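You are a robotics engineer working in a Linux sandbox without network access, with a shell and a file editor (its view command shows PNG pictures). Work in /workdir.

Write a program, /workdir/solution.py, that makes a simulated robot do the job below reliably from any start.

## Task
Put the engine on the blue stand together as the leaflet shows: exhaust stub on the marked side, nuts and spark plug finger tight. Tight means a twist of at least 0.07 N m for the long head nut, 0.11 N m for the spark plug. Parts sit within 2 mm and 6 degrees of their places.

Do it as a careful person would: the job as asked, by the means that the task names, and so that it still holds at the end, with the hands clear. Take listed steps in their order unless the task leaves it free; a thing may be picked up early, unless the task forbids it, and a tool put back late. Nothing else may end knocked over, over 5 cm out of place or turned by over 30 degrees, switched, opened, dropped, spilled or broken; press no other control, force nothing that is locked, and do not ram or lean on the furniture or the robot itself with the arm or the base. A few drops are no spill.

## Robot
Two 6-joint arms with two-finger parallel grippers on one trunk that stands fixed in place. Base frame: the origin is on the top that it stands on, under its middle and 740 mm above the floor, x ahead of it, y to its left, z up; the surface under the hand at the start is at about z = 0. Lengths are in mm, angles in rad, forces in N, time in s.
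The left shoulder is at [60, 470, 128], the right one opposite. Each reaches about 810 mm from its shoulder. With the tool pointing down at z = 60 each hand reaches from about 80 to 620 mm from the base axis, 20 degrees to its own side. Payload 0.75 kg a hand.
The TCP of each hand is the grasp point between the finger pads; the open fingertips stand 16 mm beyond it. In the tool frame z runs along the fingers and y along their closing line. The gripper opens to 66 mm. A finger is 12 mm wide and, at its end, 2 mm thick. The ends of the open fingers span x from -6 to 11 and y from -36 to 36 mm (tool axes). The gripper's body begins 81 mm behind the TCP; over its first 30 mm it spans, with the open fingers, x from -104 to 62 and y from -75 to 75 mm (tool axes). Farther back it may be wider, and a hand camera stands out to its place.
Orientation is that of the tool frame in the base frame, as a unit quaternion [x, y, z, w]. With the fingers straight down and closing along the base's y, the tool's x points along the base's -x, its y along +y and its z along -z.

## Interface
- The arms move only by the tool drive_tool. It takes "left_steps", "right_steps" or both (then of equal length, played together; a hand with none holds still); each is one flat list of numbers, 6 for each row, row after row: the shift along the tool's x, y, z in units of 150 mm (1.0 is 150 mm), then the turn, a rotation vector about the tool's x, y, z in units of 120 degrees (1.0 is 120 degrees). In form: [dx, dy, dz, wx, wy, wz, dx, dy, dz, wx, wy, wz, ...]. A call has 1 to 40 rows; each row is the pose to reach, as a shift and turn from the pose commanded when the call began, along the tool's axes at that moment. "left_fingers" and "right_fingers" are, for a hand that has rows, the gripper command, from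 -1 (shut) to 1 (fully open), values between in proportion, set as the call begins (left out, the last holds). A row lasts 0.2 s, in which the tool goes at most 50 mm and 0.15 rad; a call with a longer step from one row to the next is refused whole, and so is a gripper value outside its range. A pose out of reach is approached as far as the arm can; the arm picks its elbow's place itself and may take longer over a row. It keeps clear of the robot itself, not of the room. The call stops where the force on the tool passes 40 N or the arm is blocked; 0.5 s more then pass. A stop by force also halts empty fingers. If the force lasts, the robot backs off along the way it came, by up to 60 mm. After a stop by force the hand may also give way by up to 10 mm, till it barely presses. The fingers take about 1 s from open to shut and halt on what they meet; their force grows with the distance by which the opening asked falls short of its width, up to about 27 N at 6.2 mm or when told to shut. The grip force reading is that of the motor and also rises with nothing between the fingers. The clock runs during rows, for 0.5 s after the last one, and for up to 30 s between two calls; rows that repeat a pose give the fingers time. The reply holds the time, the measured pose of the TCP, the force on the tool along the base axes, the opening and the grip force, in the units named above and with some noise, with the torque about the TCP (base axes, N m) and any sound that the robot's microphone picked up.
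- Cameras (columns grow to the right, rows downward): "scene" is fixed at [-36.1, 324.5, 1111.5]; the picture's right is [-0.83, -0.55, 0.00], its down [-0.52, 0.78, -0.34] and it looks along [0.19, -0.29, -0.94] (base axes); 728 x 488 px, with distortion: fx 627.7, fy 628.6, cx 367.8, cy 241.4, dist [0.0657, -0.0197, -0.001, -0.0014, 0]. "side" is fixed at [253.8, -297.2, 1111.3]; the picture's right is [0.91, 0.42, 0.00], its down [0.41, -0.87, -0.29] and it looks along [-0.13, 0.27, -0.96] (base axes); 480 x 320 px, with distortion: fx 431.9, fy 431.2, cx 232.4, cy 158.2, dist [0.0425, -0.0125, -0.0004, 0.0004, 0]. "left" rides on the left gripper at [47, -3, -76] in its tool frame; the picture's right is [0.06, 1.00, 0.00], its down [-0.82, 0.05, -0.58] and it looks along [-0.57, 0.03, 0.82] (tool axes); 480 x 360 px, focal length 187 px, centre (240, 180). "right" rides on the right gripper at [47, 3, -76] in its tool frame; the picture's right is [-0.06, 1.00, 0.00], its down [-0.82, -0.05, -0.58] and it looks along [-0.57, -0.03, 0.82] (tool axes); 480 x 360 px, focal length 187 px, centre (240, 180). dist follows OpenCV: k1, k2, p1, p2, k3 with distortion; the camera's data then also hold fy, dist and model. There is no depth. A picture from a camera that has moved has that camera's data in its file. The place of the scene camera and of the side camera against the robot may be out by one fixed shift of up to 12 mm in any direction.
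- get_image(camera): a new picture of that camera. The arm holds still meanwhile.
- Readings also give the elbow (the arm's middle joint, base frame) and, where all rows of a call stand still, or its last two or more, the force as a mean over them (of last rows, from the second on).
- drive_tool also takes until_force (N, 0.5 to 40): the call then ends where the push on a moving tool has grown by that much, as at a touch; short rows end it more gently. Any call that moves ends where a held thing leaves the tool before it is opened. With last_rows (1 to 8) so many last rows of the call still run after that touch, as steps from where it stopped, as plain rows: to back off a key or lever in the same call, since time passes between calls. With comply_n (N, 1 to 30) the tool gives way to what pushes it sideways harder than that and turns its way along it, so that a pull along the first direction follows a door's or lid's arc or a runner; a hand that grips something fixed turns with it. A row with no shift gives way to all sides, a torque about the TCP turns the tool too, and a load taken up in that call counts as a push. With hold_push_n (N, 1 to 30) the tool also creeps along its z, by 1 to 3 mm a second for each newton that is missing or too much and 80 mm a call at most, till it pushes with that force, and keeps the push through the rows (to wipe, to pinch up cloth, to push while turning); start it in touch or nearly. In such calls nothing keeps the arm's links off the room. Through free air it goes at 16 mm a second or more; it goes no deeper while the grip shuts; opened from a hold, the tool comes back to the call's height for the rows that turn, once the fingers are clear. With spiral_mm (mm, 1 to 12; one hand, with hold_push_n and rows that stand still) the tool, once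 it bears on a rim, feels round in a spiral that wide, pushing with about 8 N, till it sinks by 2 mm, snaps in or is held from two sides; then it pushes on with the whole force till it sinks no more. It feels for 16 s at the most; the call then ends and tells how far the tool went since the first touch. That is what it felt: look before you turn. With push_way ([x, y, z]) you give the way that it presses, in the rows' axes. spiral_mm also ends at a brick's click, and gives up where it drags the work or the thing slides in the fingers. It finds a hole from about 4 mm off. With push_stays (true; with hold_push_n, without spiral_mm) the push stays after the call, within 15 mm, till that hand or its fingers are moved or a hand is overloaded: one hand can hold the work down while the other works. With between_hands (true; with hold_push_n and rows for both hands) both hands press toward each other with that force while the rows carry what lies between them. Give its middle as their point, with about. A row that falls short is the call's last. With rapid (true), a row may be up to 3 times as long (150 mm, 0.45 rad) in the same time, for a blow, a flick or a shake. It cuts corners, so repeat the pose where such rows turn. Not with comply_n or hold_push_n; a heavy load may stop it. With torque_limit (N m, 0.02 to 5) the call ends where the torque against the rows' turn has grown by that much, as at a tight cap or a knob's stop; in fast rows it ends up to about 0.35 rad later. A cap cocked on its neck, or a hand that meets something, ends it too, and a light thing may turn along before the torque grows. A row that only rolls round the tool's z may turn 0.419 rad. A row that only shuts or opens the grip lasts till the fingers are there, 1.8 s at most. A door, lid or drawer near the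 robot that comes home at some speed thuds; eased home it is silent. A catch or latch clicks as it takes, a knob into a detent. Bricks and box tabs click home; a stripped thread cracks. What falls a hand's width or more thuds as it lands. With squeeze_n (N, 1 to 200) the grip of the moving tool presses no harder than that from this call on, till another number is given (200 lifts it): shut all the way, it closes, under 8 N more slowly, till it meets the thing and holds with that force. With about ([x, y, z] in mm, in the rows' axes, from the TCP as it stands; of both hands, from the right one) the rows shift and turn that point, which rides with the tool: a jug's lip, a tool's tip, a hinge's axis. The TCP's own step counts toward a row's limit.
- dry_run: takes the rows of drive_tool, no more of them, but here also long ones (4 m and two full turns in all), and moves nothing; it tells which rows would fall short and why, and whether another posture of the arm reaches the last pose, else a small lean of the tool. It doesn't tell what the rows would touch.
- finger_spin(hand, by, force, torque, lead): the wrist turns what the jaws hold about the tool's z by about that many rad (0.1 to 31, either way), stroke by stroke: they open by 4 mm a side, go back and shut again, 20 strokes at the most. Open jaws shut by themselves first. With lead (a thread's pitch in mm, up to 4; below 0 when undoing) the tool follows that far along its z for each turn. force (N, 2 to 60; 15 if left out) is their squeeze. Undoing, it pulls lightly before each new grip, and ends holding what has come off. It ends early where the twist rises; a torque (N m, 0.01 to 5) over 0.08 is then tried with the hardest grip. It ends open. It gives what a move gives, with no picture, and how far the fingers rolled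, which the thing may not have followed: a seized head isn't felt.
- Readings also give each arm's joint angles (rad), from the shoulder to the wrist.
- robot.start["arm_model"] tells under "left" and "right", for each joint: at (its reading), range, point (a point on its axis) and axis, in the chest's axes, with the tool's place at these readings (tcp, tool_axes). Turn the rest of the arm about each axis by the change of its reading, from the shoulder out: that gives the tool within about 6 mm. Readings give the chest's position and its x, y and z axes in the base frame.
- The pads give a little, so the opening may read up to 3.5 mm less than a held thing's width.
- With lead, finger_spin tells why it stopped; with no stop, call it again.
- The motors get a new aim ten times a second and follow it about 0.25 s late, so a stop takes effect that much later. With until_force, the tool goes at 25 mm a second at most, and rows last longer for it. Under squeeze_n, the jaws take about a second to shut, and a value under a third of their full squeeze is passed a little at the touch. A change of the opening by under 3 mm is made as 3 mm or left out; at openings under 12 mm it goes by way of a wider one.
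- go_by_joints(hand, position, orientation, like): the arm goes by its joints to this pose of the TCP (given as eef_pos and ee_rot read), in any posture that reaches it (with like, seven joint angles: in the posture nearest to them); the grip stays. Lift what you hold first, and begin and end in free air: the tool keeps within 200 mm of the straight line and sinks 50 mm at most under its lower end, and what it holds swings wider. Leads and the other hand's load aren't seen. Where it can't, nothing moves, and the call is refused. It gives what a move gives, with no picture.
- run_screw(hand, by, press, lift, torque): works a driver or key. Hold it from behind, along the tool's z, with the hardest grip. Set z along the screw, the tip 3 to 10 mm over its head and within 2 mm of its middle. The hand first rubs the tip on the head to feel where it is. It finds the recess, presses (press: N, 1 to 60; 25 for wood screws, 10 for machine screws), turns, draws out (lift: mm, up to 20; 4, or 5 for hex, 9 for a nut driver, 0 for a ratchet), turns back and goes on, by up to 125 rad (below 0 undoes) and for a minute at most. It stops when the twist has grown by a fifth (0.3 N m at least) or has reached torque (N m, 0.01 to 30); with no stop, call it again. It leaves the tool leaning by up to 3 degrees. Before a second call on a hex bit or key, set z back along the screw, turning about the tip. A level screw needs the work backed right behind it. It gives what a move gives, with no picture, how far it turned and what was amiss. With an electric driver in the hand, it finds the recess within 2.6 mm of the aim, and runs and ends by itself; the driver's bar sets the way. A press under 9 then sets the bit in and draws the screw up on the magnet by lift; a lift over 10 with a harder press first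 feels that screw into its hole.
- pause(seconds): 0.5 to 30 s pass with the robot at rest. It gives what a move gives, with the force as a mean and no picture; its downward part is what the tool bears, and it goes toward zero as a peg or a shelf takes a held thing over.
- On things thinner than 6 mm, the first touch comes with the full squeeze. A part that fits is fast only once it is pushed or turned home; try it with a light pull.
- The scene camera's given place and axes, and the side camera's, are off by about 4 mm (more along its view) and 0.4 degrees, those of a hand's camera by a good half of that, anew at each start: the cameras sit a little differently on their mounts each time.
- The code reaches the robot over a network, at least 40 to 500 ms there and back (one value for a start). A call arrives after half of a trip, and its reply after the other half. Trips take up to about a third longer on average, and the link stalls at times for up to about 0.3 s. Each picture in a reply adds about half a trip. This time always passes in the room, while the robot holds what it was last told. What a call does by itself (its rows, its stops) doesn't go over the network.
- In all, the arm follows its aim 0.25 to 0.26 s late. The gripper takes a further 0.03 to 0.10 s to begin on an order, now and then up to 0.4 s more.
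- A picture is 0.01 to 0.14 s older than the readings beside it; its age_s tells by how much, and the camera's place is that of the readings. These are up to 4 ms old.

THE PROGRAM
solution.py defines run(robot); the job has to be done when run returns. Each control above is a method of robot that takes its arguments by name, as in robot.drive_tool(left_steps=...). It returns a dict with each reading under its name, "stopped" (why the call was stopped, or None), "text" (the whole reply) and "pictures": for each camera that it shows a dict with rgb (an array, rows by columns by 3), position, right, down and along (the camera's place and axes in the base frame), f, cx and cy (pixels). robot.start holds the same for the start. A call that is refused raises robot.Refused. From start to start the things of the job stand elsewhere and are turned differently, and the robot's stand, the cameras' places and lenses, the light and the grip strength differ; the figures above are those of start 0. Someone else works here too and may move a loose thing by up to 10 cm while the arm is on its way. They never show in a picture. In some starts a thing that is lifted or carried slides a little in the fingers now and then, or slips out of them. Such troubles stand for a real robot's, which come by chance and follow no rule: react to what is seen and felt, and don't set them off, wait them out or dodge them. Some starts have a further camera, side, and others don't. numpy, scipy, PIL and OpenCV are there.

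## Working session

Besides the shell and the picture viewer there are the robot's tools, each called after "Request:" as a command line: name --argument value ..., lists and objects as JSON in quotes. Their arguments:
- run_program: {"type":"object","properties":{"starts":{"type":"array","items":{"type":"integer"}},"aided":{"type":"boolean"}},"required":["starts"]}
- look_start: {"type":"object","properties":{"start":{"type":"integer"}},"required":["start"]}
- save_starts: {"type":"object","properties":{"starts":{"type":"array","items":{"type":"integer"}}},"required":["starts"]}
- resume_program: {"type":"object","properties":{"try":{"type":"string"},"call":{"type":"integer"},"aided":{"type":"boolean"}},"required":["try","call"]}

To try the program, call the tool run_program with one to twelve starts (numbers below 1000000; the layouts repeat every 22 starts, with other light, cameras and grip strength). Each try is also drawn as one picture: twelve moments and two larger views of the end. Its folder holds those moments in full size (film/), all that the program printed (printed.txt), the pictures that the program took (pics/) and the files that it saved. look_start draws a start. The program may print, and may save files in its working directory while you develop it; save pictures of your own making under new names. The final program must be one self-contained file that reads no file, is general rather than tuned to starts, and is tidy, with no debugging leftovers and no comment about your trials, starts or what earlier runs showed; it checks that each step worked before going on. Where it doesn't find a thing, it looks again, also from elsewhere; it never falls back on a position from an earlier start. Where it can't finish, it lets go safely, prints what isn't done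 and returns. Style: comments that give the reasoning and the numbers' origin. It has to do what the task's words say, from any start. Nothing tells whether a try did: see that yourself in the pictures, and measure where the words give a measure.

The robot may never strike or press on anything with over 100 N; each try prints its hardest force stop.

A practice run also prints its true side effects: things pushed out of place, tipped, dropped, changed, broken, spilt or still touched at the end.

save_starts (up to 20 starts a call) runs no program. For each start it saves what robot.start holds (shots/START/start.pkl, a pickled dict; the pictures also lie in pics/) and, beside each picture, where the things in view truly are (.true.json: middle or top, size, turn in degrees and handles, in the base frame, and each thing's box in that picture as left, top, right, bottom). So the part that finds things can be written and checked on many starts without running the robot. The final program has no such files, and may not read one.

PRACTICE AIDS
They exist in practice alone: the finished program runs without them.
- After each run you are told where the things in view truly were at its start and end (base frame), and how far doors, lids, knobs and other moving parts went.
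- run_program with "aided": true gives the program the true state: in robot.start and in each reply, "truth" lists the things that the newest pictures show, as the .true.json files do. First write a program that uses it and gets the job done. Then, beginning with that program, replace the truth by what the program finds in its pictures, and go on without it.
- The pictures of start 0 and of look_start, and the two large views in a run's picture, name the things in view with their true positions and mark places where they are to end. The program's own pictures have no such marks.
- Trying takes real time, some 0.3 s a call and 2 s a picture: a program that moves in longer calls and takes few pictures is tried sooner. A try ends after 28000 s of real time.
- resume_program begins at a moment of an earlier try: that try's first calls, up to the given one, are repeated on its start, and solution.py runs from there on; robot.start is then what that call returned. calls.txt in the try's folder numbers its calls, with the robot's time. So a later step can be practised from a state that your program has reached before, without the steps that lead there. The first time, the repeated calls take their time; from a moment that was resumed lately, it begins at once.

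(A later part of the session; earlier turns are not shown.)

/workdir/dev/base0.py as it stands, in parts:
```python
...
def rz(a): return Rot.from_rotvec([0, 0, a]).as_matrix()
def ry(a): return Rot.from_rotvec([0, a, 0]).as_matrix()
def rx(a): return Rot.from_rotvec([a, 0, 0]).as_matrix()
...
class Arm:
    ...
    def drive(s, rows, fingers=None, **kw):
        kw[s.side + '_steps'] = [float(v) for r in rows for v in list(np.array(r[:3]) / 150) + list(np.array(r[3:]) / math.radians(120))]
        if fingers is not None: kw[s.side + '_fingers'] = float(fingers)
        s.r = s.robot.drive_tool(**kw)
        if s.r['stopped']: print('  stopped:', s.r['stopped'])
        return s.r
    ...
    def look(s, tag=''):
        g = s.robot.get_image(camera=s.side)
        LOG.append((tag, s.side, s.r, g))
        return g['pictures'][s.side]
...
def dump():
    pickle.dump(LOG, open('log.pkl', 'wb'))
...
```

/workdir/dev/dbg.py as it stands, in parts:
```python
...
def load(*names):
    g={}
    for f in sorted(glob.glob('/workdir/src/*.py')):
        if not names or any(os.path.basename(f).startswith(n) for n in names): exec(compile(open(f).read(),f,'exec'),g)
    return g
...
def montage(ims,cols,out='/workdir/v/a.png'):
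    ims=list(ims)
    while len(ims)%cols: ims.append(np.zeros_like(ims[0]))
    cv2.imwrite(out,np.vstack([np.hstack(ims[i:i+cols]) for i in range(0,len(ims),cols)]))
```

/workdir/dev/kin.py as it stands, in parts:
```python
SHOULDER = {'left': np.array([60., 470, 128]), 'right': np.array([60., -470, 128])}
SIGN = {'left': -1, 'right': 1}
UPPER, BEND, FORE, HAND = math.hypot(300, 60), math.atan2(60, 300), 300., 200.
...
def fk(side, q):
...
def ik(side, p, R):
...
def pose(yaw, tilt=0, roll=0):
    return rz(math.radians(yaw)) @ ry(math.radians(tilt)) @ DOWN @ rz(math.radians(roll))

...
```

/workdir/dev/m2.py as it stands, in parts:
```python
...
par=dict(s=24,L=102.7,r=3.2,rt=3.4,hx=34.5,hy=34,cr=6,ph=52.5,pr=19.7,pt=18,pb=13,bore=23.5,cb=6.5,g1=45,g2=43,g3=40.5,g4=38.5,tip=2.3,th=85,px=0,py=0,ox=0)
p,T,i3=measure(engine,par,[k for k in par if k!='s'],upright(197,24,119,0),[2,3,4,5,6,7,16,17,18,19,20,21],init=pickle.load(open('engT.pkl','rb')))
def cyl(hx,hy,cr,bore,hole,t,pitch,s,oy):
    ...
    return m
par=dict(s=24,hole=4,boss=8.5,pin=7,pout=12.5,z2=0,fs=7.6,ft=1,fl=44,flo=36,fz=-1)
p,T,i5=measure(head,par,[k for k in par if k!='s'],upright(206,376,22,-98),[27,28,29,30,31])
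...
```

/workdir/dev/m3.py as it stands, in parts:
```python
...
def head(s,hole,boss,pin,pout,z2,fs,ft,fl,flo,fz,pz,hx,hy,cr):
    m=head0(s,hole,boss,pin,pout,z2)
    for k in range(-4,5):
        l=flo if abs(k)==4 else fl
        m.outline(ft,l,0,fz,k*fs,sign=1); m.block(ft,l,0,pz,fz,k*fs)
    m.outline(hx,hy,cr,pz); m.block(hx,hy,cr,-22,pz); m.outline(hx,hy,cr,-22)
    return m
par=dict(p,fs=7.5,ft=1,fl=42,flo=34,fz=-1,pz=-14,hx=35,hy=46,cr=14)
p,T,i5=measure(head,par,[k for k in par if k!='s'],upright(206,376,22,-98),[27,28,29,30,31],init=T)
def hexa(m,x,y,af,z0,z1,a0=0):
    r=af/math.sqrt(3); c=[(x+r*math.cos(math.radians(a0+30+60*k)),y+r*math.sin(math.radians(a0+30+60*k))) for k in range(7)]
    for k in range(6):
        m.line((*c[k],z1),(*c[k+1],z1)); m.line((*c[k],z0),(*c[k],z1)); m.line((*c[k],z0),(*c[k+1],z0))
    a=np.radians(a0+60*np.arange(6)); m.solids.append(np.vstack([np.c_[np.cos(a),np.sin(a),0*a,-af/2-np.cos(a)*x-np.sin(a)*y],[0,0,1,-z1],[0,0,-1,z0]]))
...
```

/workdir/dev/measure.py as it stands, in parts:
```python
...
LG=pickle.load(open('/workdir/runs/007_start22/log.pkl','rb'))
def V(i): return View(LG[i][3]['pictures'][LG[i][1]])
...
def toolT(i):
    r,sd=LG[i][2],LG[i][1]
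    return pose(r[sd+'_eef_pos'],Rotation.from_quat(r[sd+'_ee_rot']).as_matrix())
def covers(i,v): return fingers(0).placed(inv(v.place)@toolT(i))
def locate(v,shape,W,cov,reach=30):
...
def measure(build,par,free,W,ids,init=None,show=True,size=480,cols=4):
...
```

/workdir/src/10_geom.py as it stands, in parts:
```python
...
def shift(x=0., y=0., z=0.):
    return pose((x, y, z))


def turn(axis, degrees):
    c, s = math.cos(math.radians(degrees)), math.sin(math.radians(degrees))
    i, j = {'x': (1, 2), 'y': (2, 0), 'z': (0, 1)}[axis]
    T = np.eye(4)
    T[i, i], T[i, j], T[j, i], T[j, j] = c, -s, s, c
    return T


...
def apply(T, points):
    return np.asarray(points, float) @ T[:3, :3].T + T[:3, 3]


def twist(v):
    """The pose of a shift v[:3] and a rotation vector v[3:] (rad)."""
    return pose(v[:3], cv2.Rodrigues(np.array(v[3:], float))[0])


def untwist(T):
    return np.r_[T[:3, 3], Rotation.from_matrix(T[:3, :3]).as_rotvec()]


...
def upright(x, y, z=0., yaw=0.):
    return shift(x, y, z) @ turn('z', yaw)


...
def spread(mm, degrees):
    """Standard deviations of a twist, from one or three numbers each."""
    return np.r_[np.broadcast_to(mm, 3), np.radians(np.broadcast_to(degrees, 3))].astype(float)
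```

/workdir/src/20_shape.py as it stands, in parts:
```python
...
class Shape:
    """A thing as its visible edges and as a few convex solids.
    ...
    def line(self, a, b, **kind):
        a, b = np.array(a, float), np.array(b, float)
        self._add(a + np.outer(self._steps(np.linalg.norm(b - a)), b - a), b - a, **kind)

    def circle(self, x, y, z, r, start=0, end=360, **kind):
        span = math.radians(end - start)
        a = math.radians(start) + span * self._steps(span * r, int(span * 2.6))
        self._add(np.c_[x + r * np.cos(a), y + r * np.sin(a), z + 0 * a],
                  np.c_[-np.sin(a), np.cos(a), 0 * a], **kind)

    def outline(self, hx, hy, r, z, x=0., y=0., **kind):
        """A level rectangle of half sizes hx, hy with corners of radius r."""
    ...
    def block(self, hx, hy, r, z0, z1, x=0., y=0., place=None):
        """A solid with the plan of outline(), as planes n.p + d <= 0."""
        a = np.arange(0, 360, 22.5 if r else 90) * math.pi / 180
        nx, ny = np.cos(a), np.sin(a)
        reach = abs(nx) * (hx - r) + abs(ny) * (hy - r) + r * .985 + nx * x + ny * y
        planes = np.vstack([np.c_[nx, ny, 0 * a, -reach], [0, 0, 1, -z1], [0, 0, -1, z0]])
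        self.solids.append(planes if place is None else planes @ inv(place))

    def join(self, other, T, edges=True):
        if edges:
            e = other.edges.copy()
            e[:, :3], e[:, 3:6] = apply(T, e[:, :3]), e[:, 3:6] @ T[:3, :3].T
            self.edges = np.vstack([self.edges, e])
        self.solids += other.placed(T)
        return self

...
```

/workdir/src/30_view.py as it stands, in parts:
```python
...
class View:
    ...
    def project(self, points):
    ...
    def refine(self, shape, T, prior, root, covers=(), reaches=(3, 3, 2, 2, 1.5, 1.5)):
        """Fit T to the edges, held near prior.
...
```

View /workdir/v/a.png

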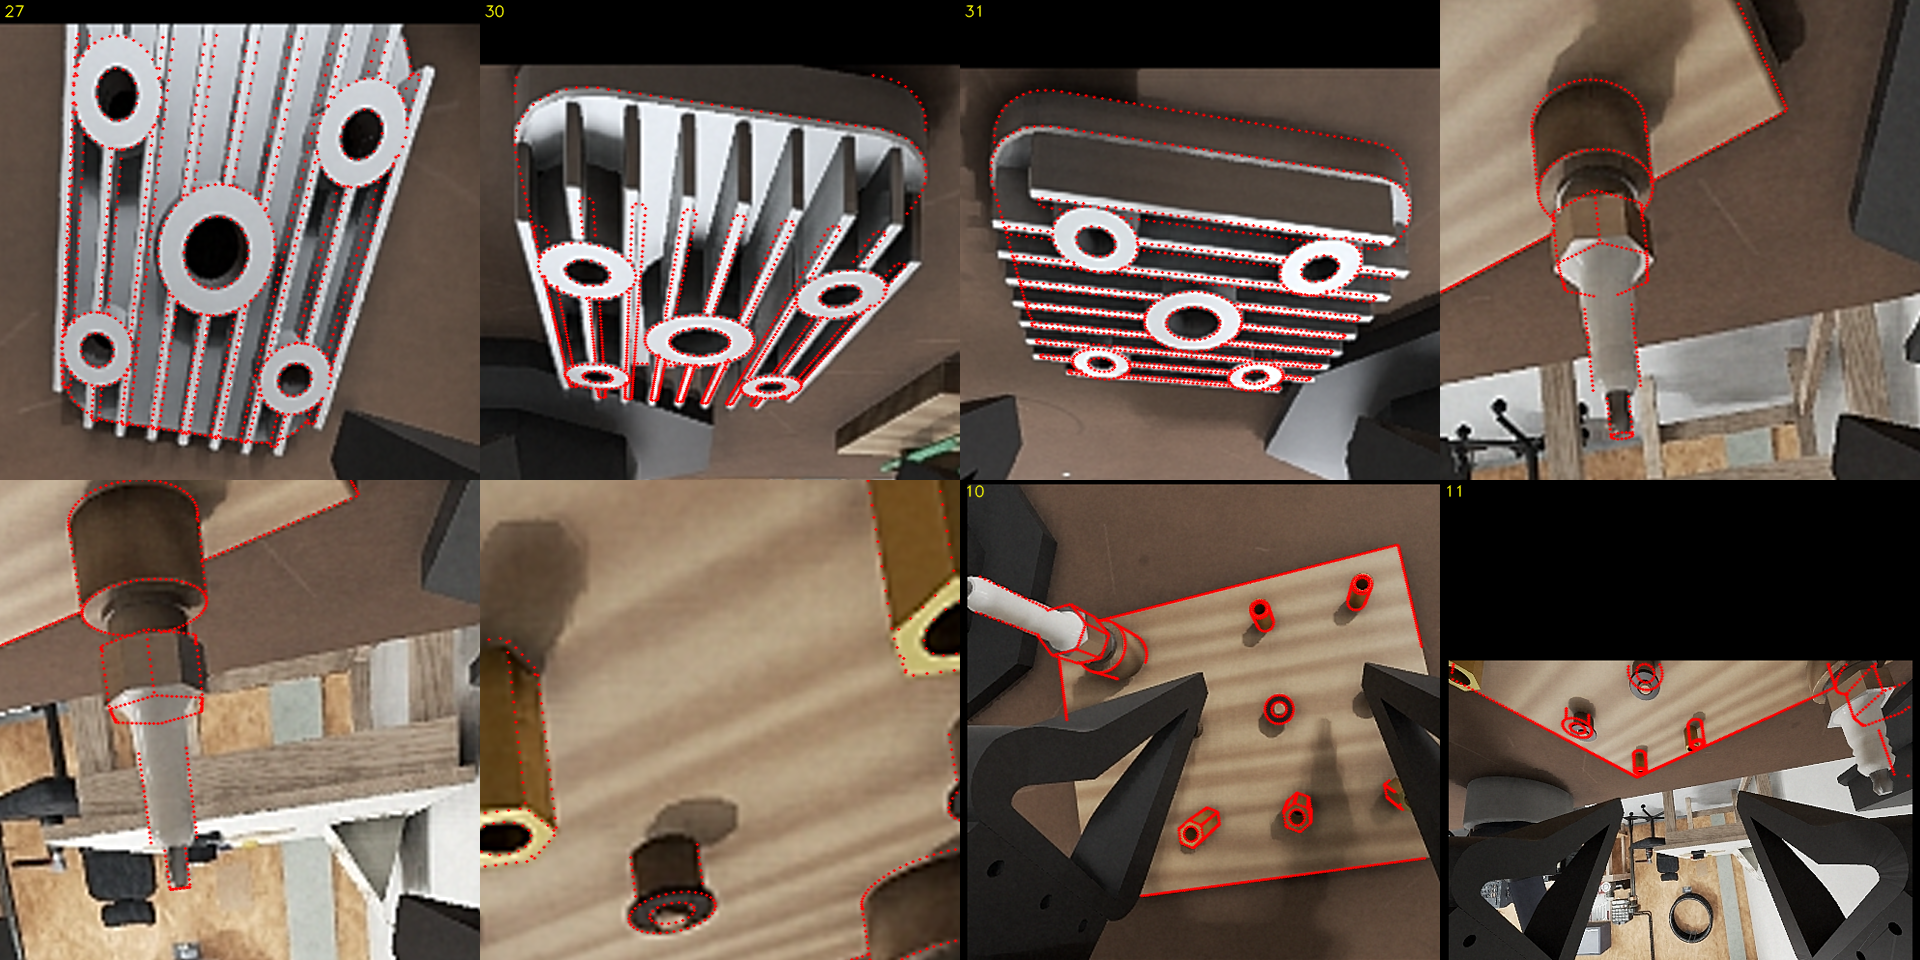

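```bash
cd /workdir/dev; python3 - <<'EOF'
s=open('m3.py').read()
s=s[:s.index('def hexa')].replace('fs=7.5','fs=8.15').replace('fl=42,flo=34','fl=44,flo=36')
exec(s)
EOF
cd ..; python3 - <<'EOF'
import pickle,cv2,numpy as np
L=pickle.load(open('runs/007_start22/log.pkl','rb'))
g=lambda i,b,sc:cv2.rotate(cv2.resize(L[i][3]['pictures'][L[i][1]]['rgb'][b[1]:b[3],b[0]:b[2],::-1],None,fx=sc,fy=sc,interpolation=cv2.INTER_CUBIC),cv2.ROTATE_180)
cv2.imwrite('v/a.png',np.hstack([g(37,(150,30,330,150),4),g(38,(180,30,330,150),4)]))
EOF
```

```text
{'hole': '3.91~0.04', 'boss': '8.55~0.03', 'pin': '6.94~0.07', 'pout': '12.60~0.05', 'z2': '-0.02~0.08'} [0.83 0.83 0.85 0.83 0.85]
27 left tcp err [ 4.  -3.5 -3.8] [-1.  -0.5 -2.9]
28 left tcp err [-0.9 -8.1 -3.4] [-0.8 -0.1 -3. ]
29 left tcp err [-5.  -5.3 -0.6] [-2.  -1.4 -2.2]
30 left tcp err [-6.6 -3.1  0.3] [-2.7 -0.4 -1.9]
31 left tcp err [-3.1  3.1 -0.9] [-0.6  2.2 -2.2]
{'hole': '3.91~0.04', 'boss': '8.55~0.03', 'pin': '6.93~0.07', 'pout': '12.60~0.05', 'z2': '-0.04~0.08', 'fs': '8.30~0.01', 'ft': '1.04~0.01', 'fl': '44.79~0.10', 'flo': '35.44~0.15', 'fz': '-0.69~0.06', 'pz': '-13.75~0.09', 'hx': '34.99~0.09', 'hy': '45.98~0.09', 'cr': '14.40~0.28'} [0.86 0.85 0.89 0.87 0.84]
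27 left tcp err [ 4.  -3.6 -3.8] [-1.  -0.5 -3. ]
28 left tcp err [-0.8 -8.2 -3.4] [-0.8  0.  -3. ]
29 left tcp err [-5.  -5.3 -0.5] [-2.1 -1.4 -2.1]
30 left tcp err [-6.5 -2.9  0.3] [-2.8 -0.4 -1.6]
31 left tcp err [-3.1  3.2 -0.8] [-0.8  2.2 -2.2]
```

View /workdir/v/a.png

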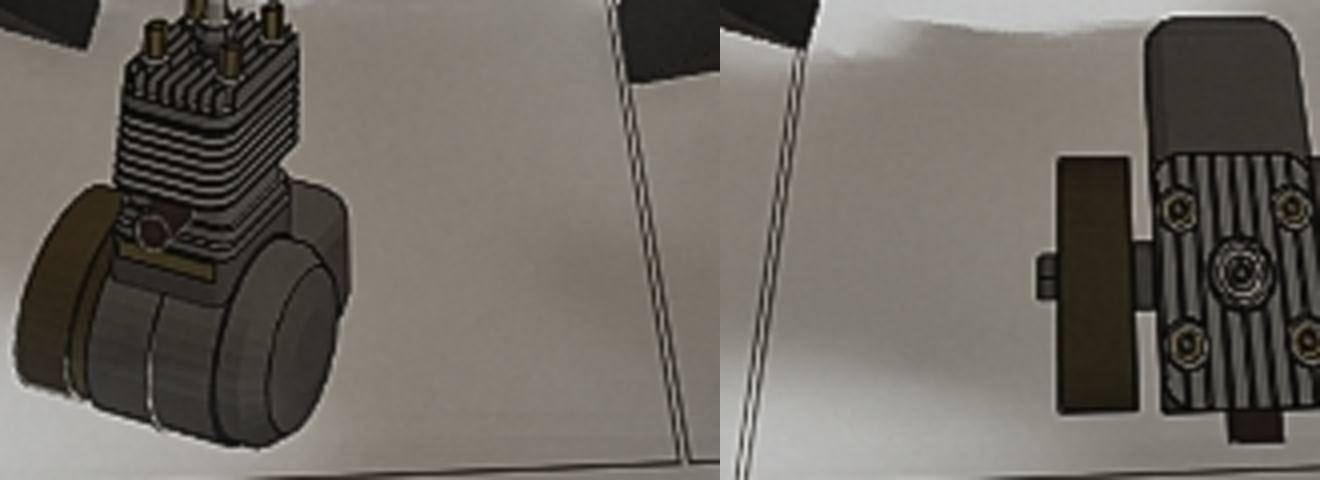

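```bash
cd /workdir
cd dev; cat > m4.py <<'EOF'
from measure import *
T=pickle.load(open('engT.pkl','rb'))
ims=[]
for i,z in((21,-113),(7,-113),(2,-113)):
    v=V(i); sc=3.; 
    xs,ys=np.meshgrid(np.arange(130,-100,-1/sc),np.arange(100,-100,-1/sc),indexing='ij')
    uv=v.project(apply(T[i],np.c_[xs.ravel(),ys.ravel(),np.full(xs.size,z)])).reshape(*xs.shape,2).astype(np.float32)
    im=cv2.remap(np.ascontiguousarray(v.rgb[:,:,::-1]),uv[...,0],uv[...,1],cv2.INTER_CUBIC)
    for x in range(-80,130,20): cv2.line(im,(0,int((130-x)*sc)),(600,int((130-x)*sc)),(0,255,0) if x%100==0 else (90,140,90),1); cv2.putText(im,str(x),(0,int((130-x)*sc)),0,.4,(0,255,255))
    for y in range(-80,100,20): cv2.line(im,(int((100-y)*sc),0),(int((100-y)*sc),690),(0,255,0) if y==0 else (90,140,90),1); cv2.putText(im,str(y),(int((100-y)*sc),10),0,.4,(0,255,255))
    ims.append(im); print(i,inv(T[i])[:3,3])
montage(ims,3)
EOF
python3 m4.py
```

```text
21 [ -6.93150845 -12.45847409 215.84562434]
7 [-25.39376594 -59.15450238 211.93871474]
2 [  1.65034507 -86.75640325 205.08970304]
```

View /workdir/v/a.png

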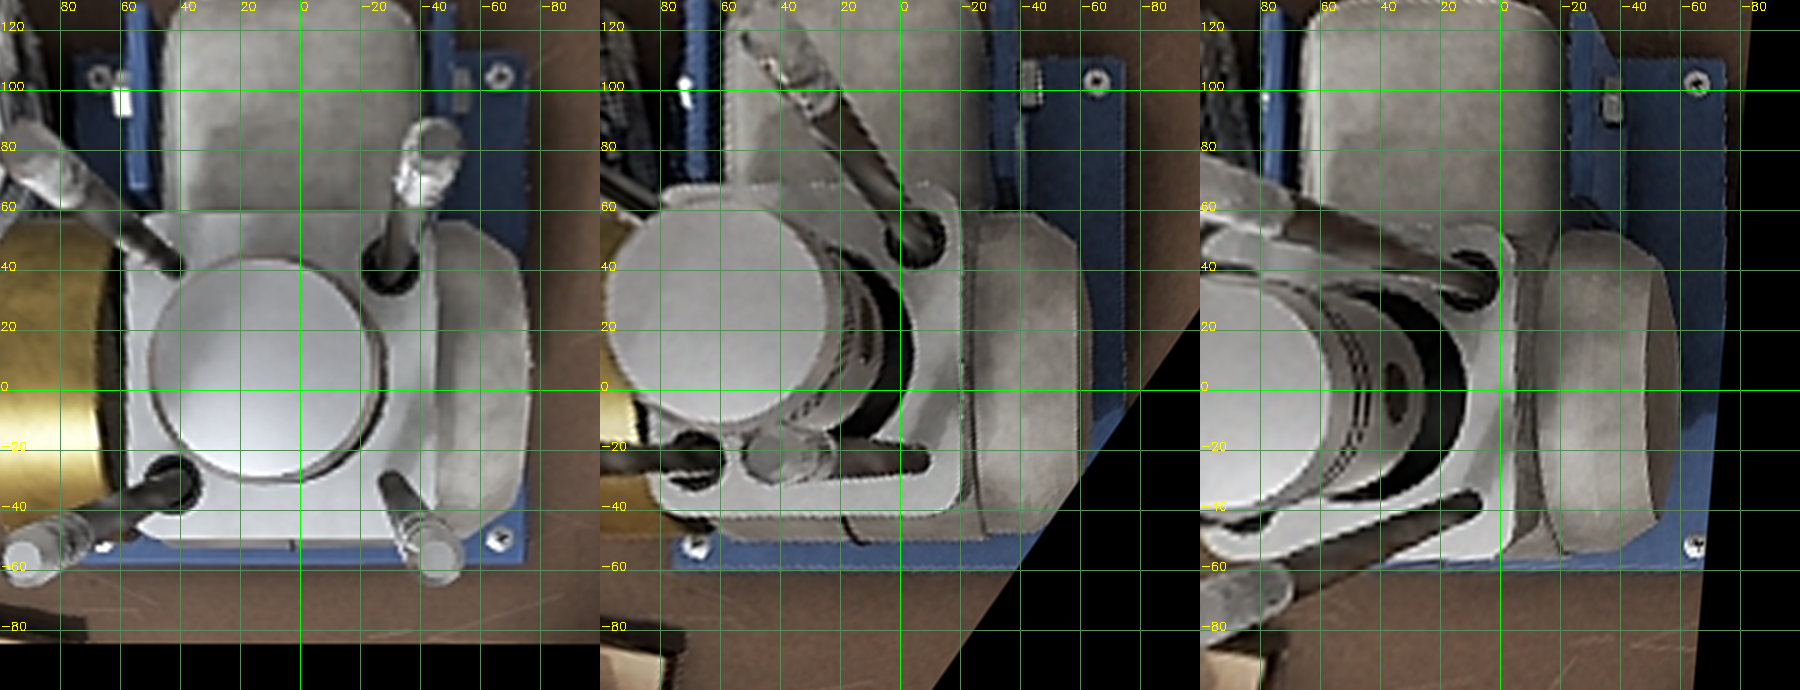

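```bash
cd /workdir; cat > src/25_parts.py <<'EOF'


# ------------------------------------------------------------------ the parts
# All sizes were measured by fitting these outlines to close pictures of the parts.
# Every loose part has its origin in the middle of its underside.

STUDS = [(24, 24), (-24, 24), (-24, -24), (24, -24)]
DOWEL_STUDS = [(-24, 24), (24, -24)]      # the two with a counterbore (leaflet, step 2)
DECK = 119.                               # height of the crankcase's deck above the bench
STUD_TOP = 102.8                          # above the deck, like all heights on the engine
CYLINDER_HEIGHT, HEAD_HEIGHT = 78., 22.


def crankcase_shape():
    """Origin in the middle of the deck; x points away from the marked side, y to the flywheel."""
    s = Shape(2.5)
    s.outline(36, 34, 8.2, 0)
    s.block(36, 34, 8.2, -40, 0)
    s.circle(0, 0, 0, 23.5, sign=-1)
    for x, y in STUDS:
        s.rod(x, y, 3.2, 1, 84.2)
        s.rod(x, y, 3.45, 84.2, STUD_TOP - 2, weight=2)
        s.circle(x, y, 84.2, 3.45)
        s.circle(x, y, STUD_TOP, 2.2)
        s.block(2.2, 2.2, 2.2, 84, STUD_TOP, x, y)
    for x, y in DOWEL_STUDS:
        s.circle(x, y, 0, 6.55, sign=-1)
    s.rod(0, 0, 20, 14.8, 50.5)
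    s.circle(0, 0, 52.7, 18)
    s.circle(0, 0, 14.8, 20)
    s.block(18, 18, 18, 15, 52.7)
    s.outline(85, 75, 0, 5 - DECK, x=25, weight=.4)
    s.block(50, 50, 50, -36, 52, place=shift(0, 0, -60) @ turn('x', 90))
    s.block(45, 45, 45, -70, -40, place=shift(0, 0, -60) @ turn('x', 90))
    s.block(45, 44, 8, -DECK, -35, x=58)
    return s


def gasket_shape(bore, hole):
    s = Shape(2)
    s.outline(32, 32, 7.7, .5)
    s.circle(0, 0, .5, bore)
    for x, y in STUDS:
        s.circle(x, y, .5, hole)
    return s


def cylinder_shape():
    s = Shape(2)
    top = CYLINDER_HEIGHT
    s.outline(35, 46, 14.5, top)
    s.circle(0, 0, top, 20, sign=-1)
    for x, y in STUDS:
        s.circle(x, y, top, 4.35, sign=-1, weight=2)
    s.block(35, 46, 14.5, 26, top)
    s.block(32, 32, 8, 0, 26)
    return s


def head_shape():
    s = Shape(2)
    top = HEAD_HEIGHT
    for x, y, hole, boss in [(0, 0, 6.95, 12.6)] + [(x, y, 3.95, 8.55) for x, y in STUDS]:
        s.circle(x, y, top, hole, sign=-1, weight=2)
        s.circle(x, y, top, boss, sign=1, weight=2)
        s.block(boss, boss, boss, 8, top, x, y)
    for k in range(-4, 5):
        half = 35.4 if abs(k) == 4 else 44.8
        s.outline(1.03, half, 0, top - .7, x=8.3 * k, sign=1, weight=.4)
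        s.block(1.03, half, 0, 8, top - .7, x=8.3 * k)
    s.outline(35, 46, 14.4, 8.25, weight=.5)
    s.block(35, 46, 14.4, 0, 8.25)
    return s


def add_hexagon(s, flats, z0, z1):
    """A hexagonal prism with two of its flats facing x."""
    a = np.radians(30 + 60 * np.arange(7))
    corners = np.c_[np.cos(a), np.sin(a)] * flats / math.sqrt(3)
    for p, q in zip(corners[:-1], corners[1:]):
        s.line((*p, z1), (*q, z1))
        s.line((*p, z0), (*q, z0))
        s.line((*p, z0), (*p, z1))
    a = np.radians(60 * np.arange(6))
    s.solids.append(np.vstack([np.c_[np.cos(a), np.sin(a), 0 * a, 0 * a - flats / 2], [0, 0, 1, -z1], [0, 0, -1, z0]]))


def nut_shape():
    s = Shape(1.2)
    add_hexagon(s, 11, 0, 19.5)
    s.circle(0, 0, 19.5, 3.4, sign=-1, weight=2)
    return s


def dowel_shape():
    s = Shape(1.2)
    s.rod(0, 0, 4.7, 0, 15)
    s.circle(0, 0, 0, 4.7)
    s.circle(0, 0, 15, 4.7)
    s.circle(0, 0, 15, 3.5, sign=-1)
    return s


def washer_shape():
    s = Shape(1.2)
    s.circle(0, 0, 2, 7.05)
    s.circle(0, 0, 2, 3.7)
    s.block(7, 7, 7, .3, 2)
    return s


def plug_shape():
    s = Shape(1.5)
    add_hexagon(s, 20.8, 20.5, 32.8)
    s.rod(0, 0, 5.6, 41, 60)
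    s.rod(0, 0, 2.5, 63, 72.5)
    s.circle(0, 0, 72.5, 2.5)
    return s


def board_shape():
    """The bare parts board with its washer posts and the plug's socket."""
    s = Shape(3)
    s.outline(102, 80, 0, 12, sign=1)
    s.block(102, 80, 0, 0, 12)
    for x in (-75, -25, 25, 75):
        s.rod(x, -5, 5.5, 12, 21)
    s.rod(60, -55, 13.9, 12, 28.4)
    s.circle(60, -55, 12, 13.9)
    s.circle(60, -55, 28.4, 13.9)
    return s


def rest_shape():
    s = Shape(4)
    s.outline(100, 42, 0, 12, sign=1, weight=.7)
    s.block(100, 42, 0, 0, 12)
    return s


SHAPES = {'crankcase': crankcase_shape(), 'board': board_shape(), 'rest': rest_shape(),
          'dowel': dowel_shape(), 'base gasket': gasket_shape(24.1, 5.45), 'cylinder': cylinder_shape(),
          'head gasket': gasket_shape(20.5, 4.2), 'head': head_shape(), 'washer': washer_shape(),
          'nut': nut_shape(), 'plug': plug_shape()}

# Where the small parts wait on the board and the gaskets on their rest.
ON_BOARD = ([('dowel', upright(x, -55, 12)) for x in (-75, -25)]
            + [('washer', upright(x, -5, 21.2)) for x in (-75, -25, 25, 75)]
            + [('nut', upright(x, 45, 12)) for x in (-75, -25, 25, 75)]
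            + [('plug', upright(60, -55, 16, 90))])
ON_REST = [('base gasket', upright(-52, 0, 21)), ('head gasket', upright(52, 0, 21))]
EOF
cat > dev/m5.py <<'EOF'
from measure import *
exec(open('/workdir/dev/base0.py').read().split('LOG = []')[0]); exec(open('/workdir/dev/kin.py').read().split('def pose(')[0])
def comp(base,lst):
    s=Shape(); s.join(SHAPES[base],np.eye(4))
    for n,T in lst: s.join(SHAPES[n],T)
    return s
objs=[(SHAPES['crankcase'],upright(197,24,119,0),[2,3,4,5,6,7,16,17,18,19,20,21]),(comp('board',ON_BOARD),upright(121,-221,0,-70),[8,9,10,12,13,14,15]),
 (SHAPES['cylinder'],upright(280,133,0,-79)@shift(0,5),[23,25,26]),(SHAPES['head'],upright(206,376,0,-98),[27,28,29,30,31]),(comp('rest',ON_REST),upright(89.5,200.5,0,-100),[32,33,34,35])]
obs=[]
for k,(sh,W,ids) in enumerate(objs):
    for i in ids:
        v=V(i); T,share,info=locate(v,sh,W,covers(i,v))
        T,share,info=v.refine(sh,T,T,np.diag(1/spread(15,5)),covers(i,v))
        sd=LG[i][1]; q=ik(sd,toolT(i)[:3,3],toolT(i)[:3,:3])
        obs.append((k,i,sd,q,inv(toolT(i))@v.place,T,info,share))
print(np.round([o[-1] for o in obs],2))
def frames(side,q):
    s=SIGN[side]; R1=rz(s*q[0]); e=SHOULDER[side]+R1@ry(q[1]+BEND)@[0,0,UPPER]; R3=R1@ry(q[1]+q[2]-math.pi/2); w=e+R3[:,0]*FORE
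    R4=R3@rx(s*q[3]); R5=R4@ry(q[4])
    return [(SHOULDER[side],s*np.array([0,0,1.])),(SHOULDER[side],R1[:,1]),(e,R1[:,1]),(w,s*R3[:,0]),(w,R4[:,1]),(w,s*R5[:,0])],e,w,w+R5[:,0]*80
def torque(side,q):
    F,e,w,h=frames(side,q); M=[(1,.8,(SHOULDER[side]+e)/2+(e-SHOULDER[side])*.2),(2,.6,(e+w)/2),(5,.6,h)]
    return np.array([sum(m*np.dot(np.cross(c-F[j][0],[0,0,-9.81]),F[j][1])/1000 for lk,m,c in M if lk>=j) for j in range(6)])
for mode in('off','sag','sag+back'):
  def res(x,full=False):
    r=[];out=[]
    Ws=[objs[k][1]@upright(*x[4*k:4*k+4]) for k in range(5)]
    for k,i,sd,q,C,T,info,sh in obs:
        y=x[20:44] if sd=='left' else x[44:68]
        tq=torque(sd,q); dq=y[:6]+(y[12:18]*tq if mode!='off' else 0)+(y[18:24]*np.tanh(tq/.05) if mode=='sag+back' else 0)
        p,R=fk(sd,q+np.radians(dq)); Tp=inv(pose(p,R)@C@twist(y[6:12]*spread(1,1)))@Ws[k]
        d=untwist(inv(T)@Tp); Lc=np.linalg.cholesky(np.linalg.inv(np.linalg.inv(info)+np.diag(spread(.1,.07)**2))).T
        r+=list(Lc@d); e=untwist(inv(C)@C@T@inv(Tp)@inv(C)@C); e=untwist(C@T@inv(Tp)@inv(C)); out.append((i,sd,np.round(e[:3],1),np.round(np.degrees(e[3:]),1),np.round(tq,1)))
    r+=list(x[:4]/[10,10,3,3])+list(x[4:20]/np.tile([.4,.4,.3,.4],4))
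    for y in(x[20:44],x[44:68]): r+=list(y[:6]/3)+list(y[6:12]/[3,3,3,.4,.4,.4])+list(y[12:18]/1)+list(y[18:]/1)
    return out if full else np.array(r)
  s=least_squares(res,np.zeros(68),loss='soft_l1',f_scale=2)
  print(mode,'rms',np.sqrt(np.mean(s.fun**2)),'engine',s.x[:4].round(1))
  for y in(s.x[20:44],s.x[44:68]): print('  off',y[:6].round(2),'cam',y[6:12].round(1),'sag',y[12:18].round(2),'back',y[18:].round(2))
for o in res(s.x,True): print(*o)
EOF
cd dev; python3 m5.py
```

```text
[0.84 0.82 0.7  0.77 0.79 0.84 0.8  0.77 0.7  0.75 0.77 0.79 0.8  0.82
 0.65 0.68 0.68 0.75 0.69 0.92 0.86 0.88 0.85 0.85 0.86 0.84 0.86 0.83
 0.81 0.81 0.83]
off rms 1.8436646328193582 engine [-1.3 -6.3 -1.5 -0.7]
  off [ 0.68  0.16 -0.5   0.48 -0.21 -2.93] cam [ 0.1  1.   6.5 -0.1 -0.1 -0.1] sag [ 0. -0. -0.  0.  0.  0.] back [-0.  0.  0. -0. -0.  0.]
  off [ 0.21  0.18  0.12 -2.45  1.94  2.54] cam [ 0.9  1.4 -3.1  0.2 -0.1 -0.1] sag [0. 0. 0. 0. 0. 0.] back [0. 0. 0. 0. 0. 0.]
sag rms 1.6522452450559215 engine [ 0.  -5.7 -1.3 -0.6]
  off [ 0.51  0.26 -0.42  0.49 -0.16 -2.97] cam [ 0.2  1.   6.6 -0.1 -0.1 -0.1] sag [-0.   -0.02 -0.05  0.08  0.26 -0.  ] back [-0.  0. -0. -0.  0. -0.]
  off [ 0.13  0.6  -0.24 -2.55  1.97  2.45] cam [ 0.6  1.5 -3.1  0.2 -0.1 -0.1] sag [ 0.   -0.05  0.05 -0.45 -0.04  0.  ] back [0. 0. 0. 0. 0. 0.]
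sag+back rms 1.6081276175262316 engine [ 0.2 -5.8 -1.3 -0.6]
  off [ 0.49  0.25 -0.37  0.49 -0.15 -2.98] cam [ 0.2  1.   6.6 -0.1 -0.1 -0.1] sag [ 0.   -0.03 -0.06  0.13  0.51 -0.  ] back [-0.    0.03 -0.04 -0.01 -0.06  0.  ]
  off [ 0.13  0.52 -0.25 -2.56  1.93  2.48] cam [ 0.5  1.5 -3.2  0.2 -0.1 -0.1] sag [ 0.   -0.05  0.06 -0.12 -0.47 -0.  ] back [ 0.    0.06 -0.03 -0.09  0.11  0.  ]
2 right [ 0.2  0.5 -0.3] [ 0.  -0.  -0.1] [ 0.   5.3  2.7 -0.   0.1 -0. ]
3 right [-0.1 -0.3 -0.1] [-0.1  0.   0. ] [ 0.   4.   2.9 -0.1  0.2  0. ]
4 right [-0.4 -1.   0.4] [-0.6  0.3 -0.1] [ 0.   2.7  2.8 -0.2  0.1 -0. ]
5 right [ 0.3 -0.4 -0.5] [-0.1 -0.1  0. ] [ 0.   4.2  2.7 -0.3  0.   0. ]
6 right [0.2 0.4 0.1] [-0.  -0.2 -0. ] [ 0.   5.4  2.7 -0.3  0.  -0. ]
7 right [ 0.3 -0.2 -0.1] [0. 0. 0.] [ 0.   5.8  2.6  0.   0.1 -0. ]
16 left [ 0.1 -0.2  0.2] [-0.1  0.1 -0. ] [ 0.   5.   2.7 -0.   0.1  0. ]
17 left [-0.2  0.1 -0. ] [ 0.  0. -0.] [ 0.   3.6  2.9 -0.1  0.2  0. ]
18 left [ 0.1  0.7 -0.1] [0.3 0.  0.2] [ 0.   2.4  2.8 -0.2  0.   0. ]
19 left [-0.  0. -0.] [-0.  0.  0.] [ 0.   3.9  2.7 -0.3  0.  -0. ]
20 left [ 0.1 -0.1  0. ] [-0.  0.  0.] [0.  5.4 2.7 0.  0.1 0. ]
21 left [ 0.5  0.4 -0. ] [ 0.  -0.1  0. ] [ 0.   6.3  2.4 -0.  -0.  -0. ]
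8 right [-0.7 -0.7  0.8] [-0.2  0.2 -0. ] [ 0.   3.   2.4 -0.1 -0.1  0. ]
9 right [-0.7 -0.5 -0.1] [-0.2  0.2  0. ] [ 0.   1.6  2.6 -0.   0.1  0. ]
10 right [ 0.7 -0.2  1. ] [-0.1 -0.1 -0.1] [ 0.   3.9  1.8 -0.2 -0.2  0. ]
12 right [-0.1  0.7 -0.4] [ 0.1  0.1 -0.1] [ 0.   2.3  1.8 -0.2 -0.3  0. ]
13 right [ 0.4  0.5 -0.4] [ 0.1 -0.1 -0.1] [ 0.   3.3  1.3 -0.2 -0.4 -0. ]
14 right [0.1 0.2 0.1] [ 0.1 -0.  -0.1] [ 0.   3.8  1.7 -0.2 -0.3  0. ]
15 right [-0.7 -0.5 -0.1] [-0.5  0.1 -0.1] [0.  2.8 2.2 0.  0.  0. ]
23 left [-0.1  0.  -0. ] [ 0.  -0.1  0. ] [ 0.   2.8  2.6 -0.1  0.1  0. ]
25 left [0.2 0.1 0.1] [ 0.2 -0.2  0.1] [ 0.   1.8  2.3  0.1 -0.2  0. ]
26 left [ 0.2 -0.1  0.3] [-0.1 -0.2  0. ] [ 0.   2.9  2.5  0.2  0.1 -0. ]
27 left [-0.  -0.1 -0. ] [-0.1  0.1 -0. ] [ 0.   1.5  2.2 -0.  -0.   0. ]
28 left [-0.3 -0.  -0.1] [0.  0.2 0. ] [ 0.   1.1  2.3  0.   0.  -0. ]
29 left [ 0.   0.2 -0.3] [ 0.2 -0.1 -0. ] [ 0.   2.6  1.7 -0.1 -0.3  0. ]
30 left [0. 0. 0.] [0.1 0.1 0. ] [ 0.   4.   1.5 -0.1 -0.4  0. ]
31 left [ 0.2 -0.3  0.2] [ 0.1 -0.2 -0.1] [ 0.   3.1  1.6  0.1 -0.3  0. ]
32 left [-0.2  0.   0.3] [ 0.1 -0.   0.1] [ 0.   2.5  2.1 -0.1 -0.1 -0. ]
33 left [-0.2  0.   0.2] [-0.  -0.  -0.1] [ 0.   3.   1.7 -0.2 -0.3  0. ]
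34 left [ 0.3 -0.1  0.2] [-0.1 -0.2  0. ] [ 0.   4.2  2.2 -0.1 -0.1  0. ]
35 left [-0.2 -0.1 -0.2] [-0.   0.1 -0. ] [ 0.   4.   1.7 -0.2 -0.3  0. ]
```

```bash
cd /workdir
cat > dev/e4.py <<'EOF'
def run(robot):
    import time
    out = []
    for side, P in (('right', [230, -120, 230]), ('left', [200, 250, 60])):
        A = Arm(robot, side)
        R = pose(60 if side == 'right' else -60, -15)
        t0 = time.time()
        A.r = robot.go_by_joints(hand=side, position=P, orientation=list(Rot.from_matrix(R).as_quat()))
        print(A.r['text'][-500:])
        q0 = ik(side, P, R); cur = (np.array(P, float), R)
        def go(q, n=1):
            nonlocal cur
            p, Rn = fk(side, q)
            A.drive([np.r_[cur[1].T @ (p - cur[0]), Rot.from_matrix(cur[1].T @ Rn).as_rotvec()]] * n)
            cur = (p, Rn)
            out.append((side, A.r['time_s'], q - q0, ik(side, A.p, A.R) - q0, np.delete(A['joint angles'], 2) - q0, A['contact_force'], A['torque']))
        for k in list(range(0, 12)) + list(range(12, -12, -1)) + list(range(-12, 1)):
            go(q0 + k * 0.003)
        for k in range(5):
            go(q0, 10)
        go(q0 + .05, 2); go(q0, 1); go(q0, 1); go(q0, 1); go(q0, 20)
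        go(q0 - .05, 2); go(q0, 1); go(q0, 1); go(q0, 1); go(q0, 20)
        print('real', time.time() - t0)
        for f in (1, .5, 0, -.5, -.7, -.9, -1, -.8, -.4):
            t = A.r['time_s']
            A.drive([np.zeros(6)], f); print(f, A['grip_width'], A['grasp_force'], round(A.r['time_s'] - t, 2))
            A.look('fing')
        print('real', time.time() - t0)
    pickle.dump(out, open('fr.pkl', 'wb')); dump()
EOF
cat dev/base0.py dev/kin.py dev/e4.py > solution.py
```

```text
(no output)
```

Request:
run_program --starts '[22]'

```text
start 22: the program crashed; ended at 63 s after 56 calls; force stops 0; side effects: none; picture: runs/008_start22/film.png
truly, at the start (base frame, mm): dowel sleeve middle [44.0, -169.0, 20.0], turned -70.0 degrees; dowel sleeve middle [61.0, -216.0, 20.0], turned -70.0 degrees; base gasket middle [99.0, 252.0, 22.0], turned -100.0 degrees; cylinder middle [280.0, 133.0, 39.0], turned -79.0 degrees; head gasket middle [80.0, 149.0, 22.0], turned -100.0 degrees; cylinder head middle [206.0, 376.0, 11.0], turned -98.0 degrees; head washer middle [91.0, -152.0, 22.0], turned -70.0 degrees; head washer middle [108.0, -199.0, 22.0], turned -70.0 degrees; head washer middle [125.0, -246.0, 22.0], turned -70.0 degrees; head washer middle [141.0, -293.0, 22.0], turned -70.0 degrees; long head nut middle [138.0, -135.0, 22.0], turned -70.0 degrees; long head nut middle [155.0, -182.0, 22.0], turned -70.0 degrees; long head nut middle [172.0, -229.0, 22.0], turned -70.0 degrees; long head nut middle [188.0, -277.0, 22.0], turned -70.0 degrees; spark plug middle [89.0, -296.0, 52.0], turned -70.0 degrees; engine parts board middle [121.0, -221.0, 14.0], turned -70.0 degrees
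truly, at the end (base frame, mm): dowel sleeve middle [44.0, -169.0, 20.0], turned -70.0 degrees; dowel sleeve middle [61.0, -216.0, 20.0], turned -70.0 degrees; base gasket middle [99.0, 252.0, 22.0], turned -100.0 degrees; cylinder middle [280.0, 133.0, 39.0], turned -79.0 degrees; head gasket middle [80.0, 149.0, 22.0], turned -100.0 degrees; cylinder head middle [206.0, 376.0, 11.0], turned -98.0 degrees; head washer middle [91.0, -152.0, 22.0], turned -70.0 degrees; head washer middle [108.0, -199.0, 22.0], turned -70.0 degrees; head washer middle [125.0, -246.0, 22.0], turned -70.0 degrees; head washer middle [141.0, -293.0, 22.0], turned -70.0 degrees; long head nut middle [138.0, -135.0, 22.0], turned -70.0 degrees; long head nut middle [155.0, -182.0, 22.0], turned -70.0 degrees; long head nut middle [172.0, -229.0, 22.0], turned -70.0 degrees; long head nut middle [188.0, -277.0, 22.0], turned -70.0 degrees; spark plug middle [89.0, -296.0, 52.0], turned -70.0 degrees; engine parts board middle [121.0, -221.0, 14.0], turned -70.0 degrees
eft_joint angles: [0.005, -0.297, 0.0, 1.452, -0.003, 2.0, 0.002]
left_elbow: [28.8, 470.0, 431.9]
right_eef_pos: [230.6, -121.5, 226.9]
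right_ee_rot: [-0.493, 0.861, 0.063, 0.109]
right_contact_force: [1.1, 0.0, 1.5]
right_torque: [0.03, 0.02, -0.02]
right_grip_width: 66.0
right_grasp_force: 0.1
right_joint angles: [1.126, -0.07, 0.0, 1.677, -0.019, 1.283, 0.087]
right_elbow: [76.9, -435.1, 430.8]
chest position: [0.2, -0.1, 128.1]
chest axes: [[1.0, 0.0, 0.0], [0.0, 1.0, 0.0], [0.0, 0.0, 1.0]]
Traceback (most recent call last):
  File "solution.py", line 119, in run
    go(q0 + .05, 2); go(q0, 1); go(q0, 1); go(q0, 1); go(q0, 20)
    ~~^^^^^^^^^^^^^
  File "solution.py", line 112, in go
    A.drive([np.r_[cur[1].T @ (p - cur[0]), Rot.from_matrix(cur[1].T @ Rn).as_rotvec()]] * n)
    ~~~~~~~^^^^^^^^^^^^^^^^^^^^^^^^^^^^^^^^^^^^^^^^^^^^^^^^^^^^^^^^^^^^^^^^^^^^^^^^^^^^^^^^^^
  File "solution.py", line 23, in drive
    s.r = s.robot.drive_tool(**kw)
          ~~~~~~~~~~~~~~~~~~^^^^^^
Refused: row 1 steps farther than a row can; nothing moved
```

```bash
cd /workdir; grep -E "real|^-?[0-9]" runs/008*/printed.txt | tr '\n' ';'; python3 -c "import matplotlib" ; python3 - <<'EOF'
import pickle,numpy as np,cv2
o=pickle.load(open('runs/008_start22/fr.pkl','rb'))
np.set_printoptions(linewidth=200,suppress=True)
for side in('right','left'):
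    r=[x for x in o if x[0]==side]
    for i,x in enumerate(r):
        if (i%3==0 and side=='right') or i in(12,36) or i>=48: print(side,round(x[1],1),round(x[2][0]*1e3),np.round((x[3]-x[2])*1e3,1),x[5])
EOF
```

```text
Traceback (most recent call last):
  File "<string>", line 1, in <module>
    import matplotlib
ModuleNotFoundError: No module named 'matplotlib'
Traceback (most recent call last):
  File "<stdin>", line 2, in <module>
FileNotFoundError: [Errno 2] No such file or directory: 'runs/008_start22/fr.pkl'
```

```bash
cd /workdir; sed -i 's/q0 + .05/q0 + .03/; s/q0 - .05/q0 - .03/; s/list(range(0, 12)) + list(range(12, -12, -1)) + list(range(-12, 1))/list(range(0, 12, 2)) + list(range(12, -12, -2)) + list(range(-12, 1, 2))/; s/for k in range(5):/for k in range(3):/' dev/e4.py; cat dev/base0.py dev/kin.py dev/e4.py > solution.py
```

```text
(no output)
```

Request:
run_program --starts '[22]'

```text
start 22: the program ran to its end; ended at 130 s after 114 calls; force stops 0; side effects: none; picture: runs/009_start22/film.png
truly, at the start (base frame, mm): dowel sleeve middle [44.0, -169.0, 20.0], turned -70.0 degrees; dowel sleeve middle [61.0, -216.0, 20.0], turned -70.0 degrees; base gasket middle [99.0, 252.0, 22.0], turned -100.0 degrees; cylinder middle [280.0, 133.0, 39.0], turned -79.0 degrees; head gasket middle [80.0, 149.0, 22.0], turned -100.0 degrees; cylinder head middle [206.0, 376.0, 11.0], turned -98.0 degrees; head washer middle [91.0, -152.0, 22.0], turned -70.0 degrees; head washer middle [108.0, -199.0, 22.0], turned -70.0 degrees; head washer middle [125.0, -246.0, 22.0], turned -70.0 degrees; head washer middle [141.0, -293.0, 22.0], turned -70.0 degrees; long head nut middle [138.0, -135.0, 22.0], turned -70.0 degrees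; long head nut middle [155.0, -182.0, 22.0], turned -70.0 degrees; long head nut middle [172.0, -229.0, 22.0], turned -70.0 degrees; long head nut middle [188.0, -277.0, 22.0], turned -70.0 degrees; spark plug middle [89.0, -296.0, 52.0], turned -70.0 degrees; engine parts board middle [121.0, -221.0, 14.0], turned -70.0 degrees
truly, at the end (base frame, mm): dowel sleeve middle [44.0, -169.0, 20.0], turned -70.0 degrees; dowel sleeve middle [61.0, -216.0, 20.0], turned -70.0 degrees; base gasket middle [99.0, 252.0, 22.0], turned -100.0 degrees; cylinder middle [280.0, 133.0, 39.0], turned -79.0 degrees; head gasket middle [80.0, 149.0, 22.0], turned -100.0 degrees; cylinder head middle [206.0, 376.0, 11.0], turned -98.0 degrees; head washer middle [91.0, -152.0, 22.0], turned -70.0 degrees; head washer middle [108.0, -199.0, 22.0], turned -70.0 degrees; head washer middle [125.0, -246.0, 22.0], turned -70.0 degrees; head washer middle [141.0, -293.0, 22.0], turned -70.0 degrees; long head nut middle [138.0, -135.0, 22.0], turned -70.0 degrees; long head nut middle [155.0, -182.0, 22.0], turned -70.0 degrees; long head nut middle [172.0, -229.0, 22.0], turned -70.0 degrees; long head nut middle [188.0, -277.0, 22.0], turned -70.0 degrees; spark plug middle [89.0, -296.0, 52.0], turned -70.0 degrees; gasket rest middle [89.0, 201.0, 11.0], turned -100.0 degrees
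eft_joint angles: [0.005, -0.297, 0.0, 1.452, -0.003, 2.0, 0.002]
left_elbow: [28.8, 470.0, 431.9]
right_eef_pos: [231.0, -121.6, 227.3]
right_ee_rot: [-0.493, 0.861, 0.061, 0.108]
right_contact_force: [1.2, 0.1, 1.5]
right_torque: [0.03, 0.03, -0.02]
right_grip_width: 66.0
right_grasp_force: 0.1
right_joint angles: [1.126, -0.066, 0.0, 1.67, -0.023, 1.292, 0.089]
right_elbow: [76.9, -434.1, 430.8]
chest position: [0.2, -0.1, 128.1]
chest axes: [[1.0, 0.0, 0.0], [0.0, 1.0, 0.0], [0.0, 0.0, 1.0]]
real 43.26482057571411
1 66.0 0.0 0.9
0.5 50.0 0.1 1.6
0 33.0 0.0 1.5
-0.5 17.0 0.1 1.6
-0.7 10.0 0.0 1.7
-0.9 4.0 0.1 1.4
-1 0.0 20.7 1.3
-0.8 6.0 0.0 1.5
-0.4 20.0 0.0 1.4
real 60.805909872055054
t_joint angles: [0.99, -0.295, 0.0, 2.512, 0.021, 0.674, -0.068]
left_elbow: [42.9, 494.8, 431.9]
right_eef_pos: [230.5, -122.2, 223.6]
right_ee_rot: [-0.496, 0.86, 0.059, 0.105]
right_contact_force: [0.1, -0.6, -0.9]
right_torque: [0.0, -0.01, 0.07]
right_grip_width: 20.0
right_grasp_force: 0.2
right_joint angles: [1.126, -0.065, 0.0, 1.681, -0.023, 1.286, 0.082]
right_elbow: [77.0, -433.9, 430.9]
chest position: [0.2, -0.1, 128.1]
chest axes: [[1.0, 0.0, 0.0], [0.0, 1.0, 0.0], [0.0, 0.0, 1.0]]
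real 47.80696654319763
1 66.0 0.0 1.0
0.5 50.0 0.1 1.5
0 33.0 0.0 1.5
-0.5 16.0 0.1 1.5
-0.7 10.0 0.1 1.4
-0.9 4.0 0.0 1.4
-1 0.0 21.1 1.3
-0.8 6.0 0.0 1.5
-0.4 20.0 0.0 1.4
real 63.31269407272339
```

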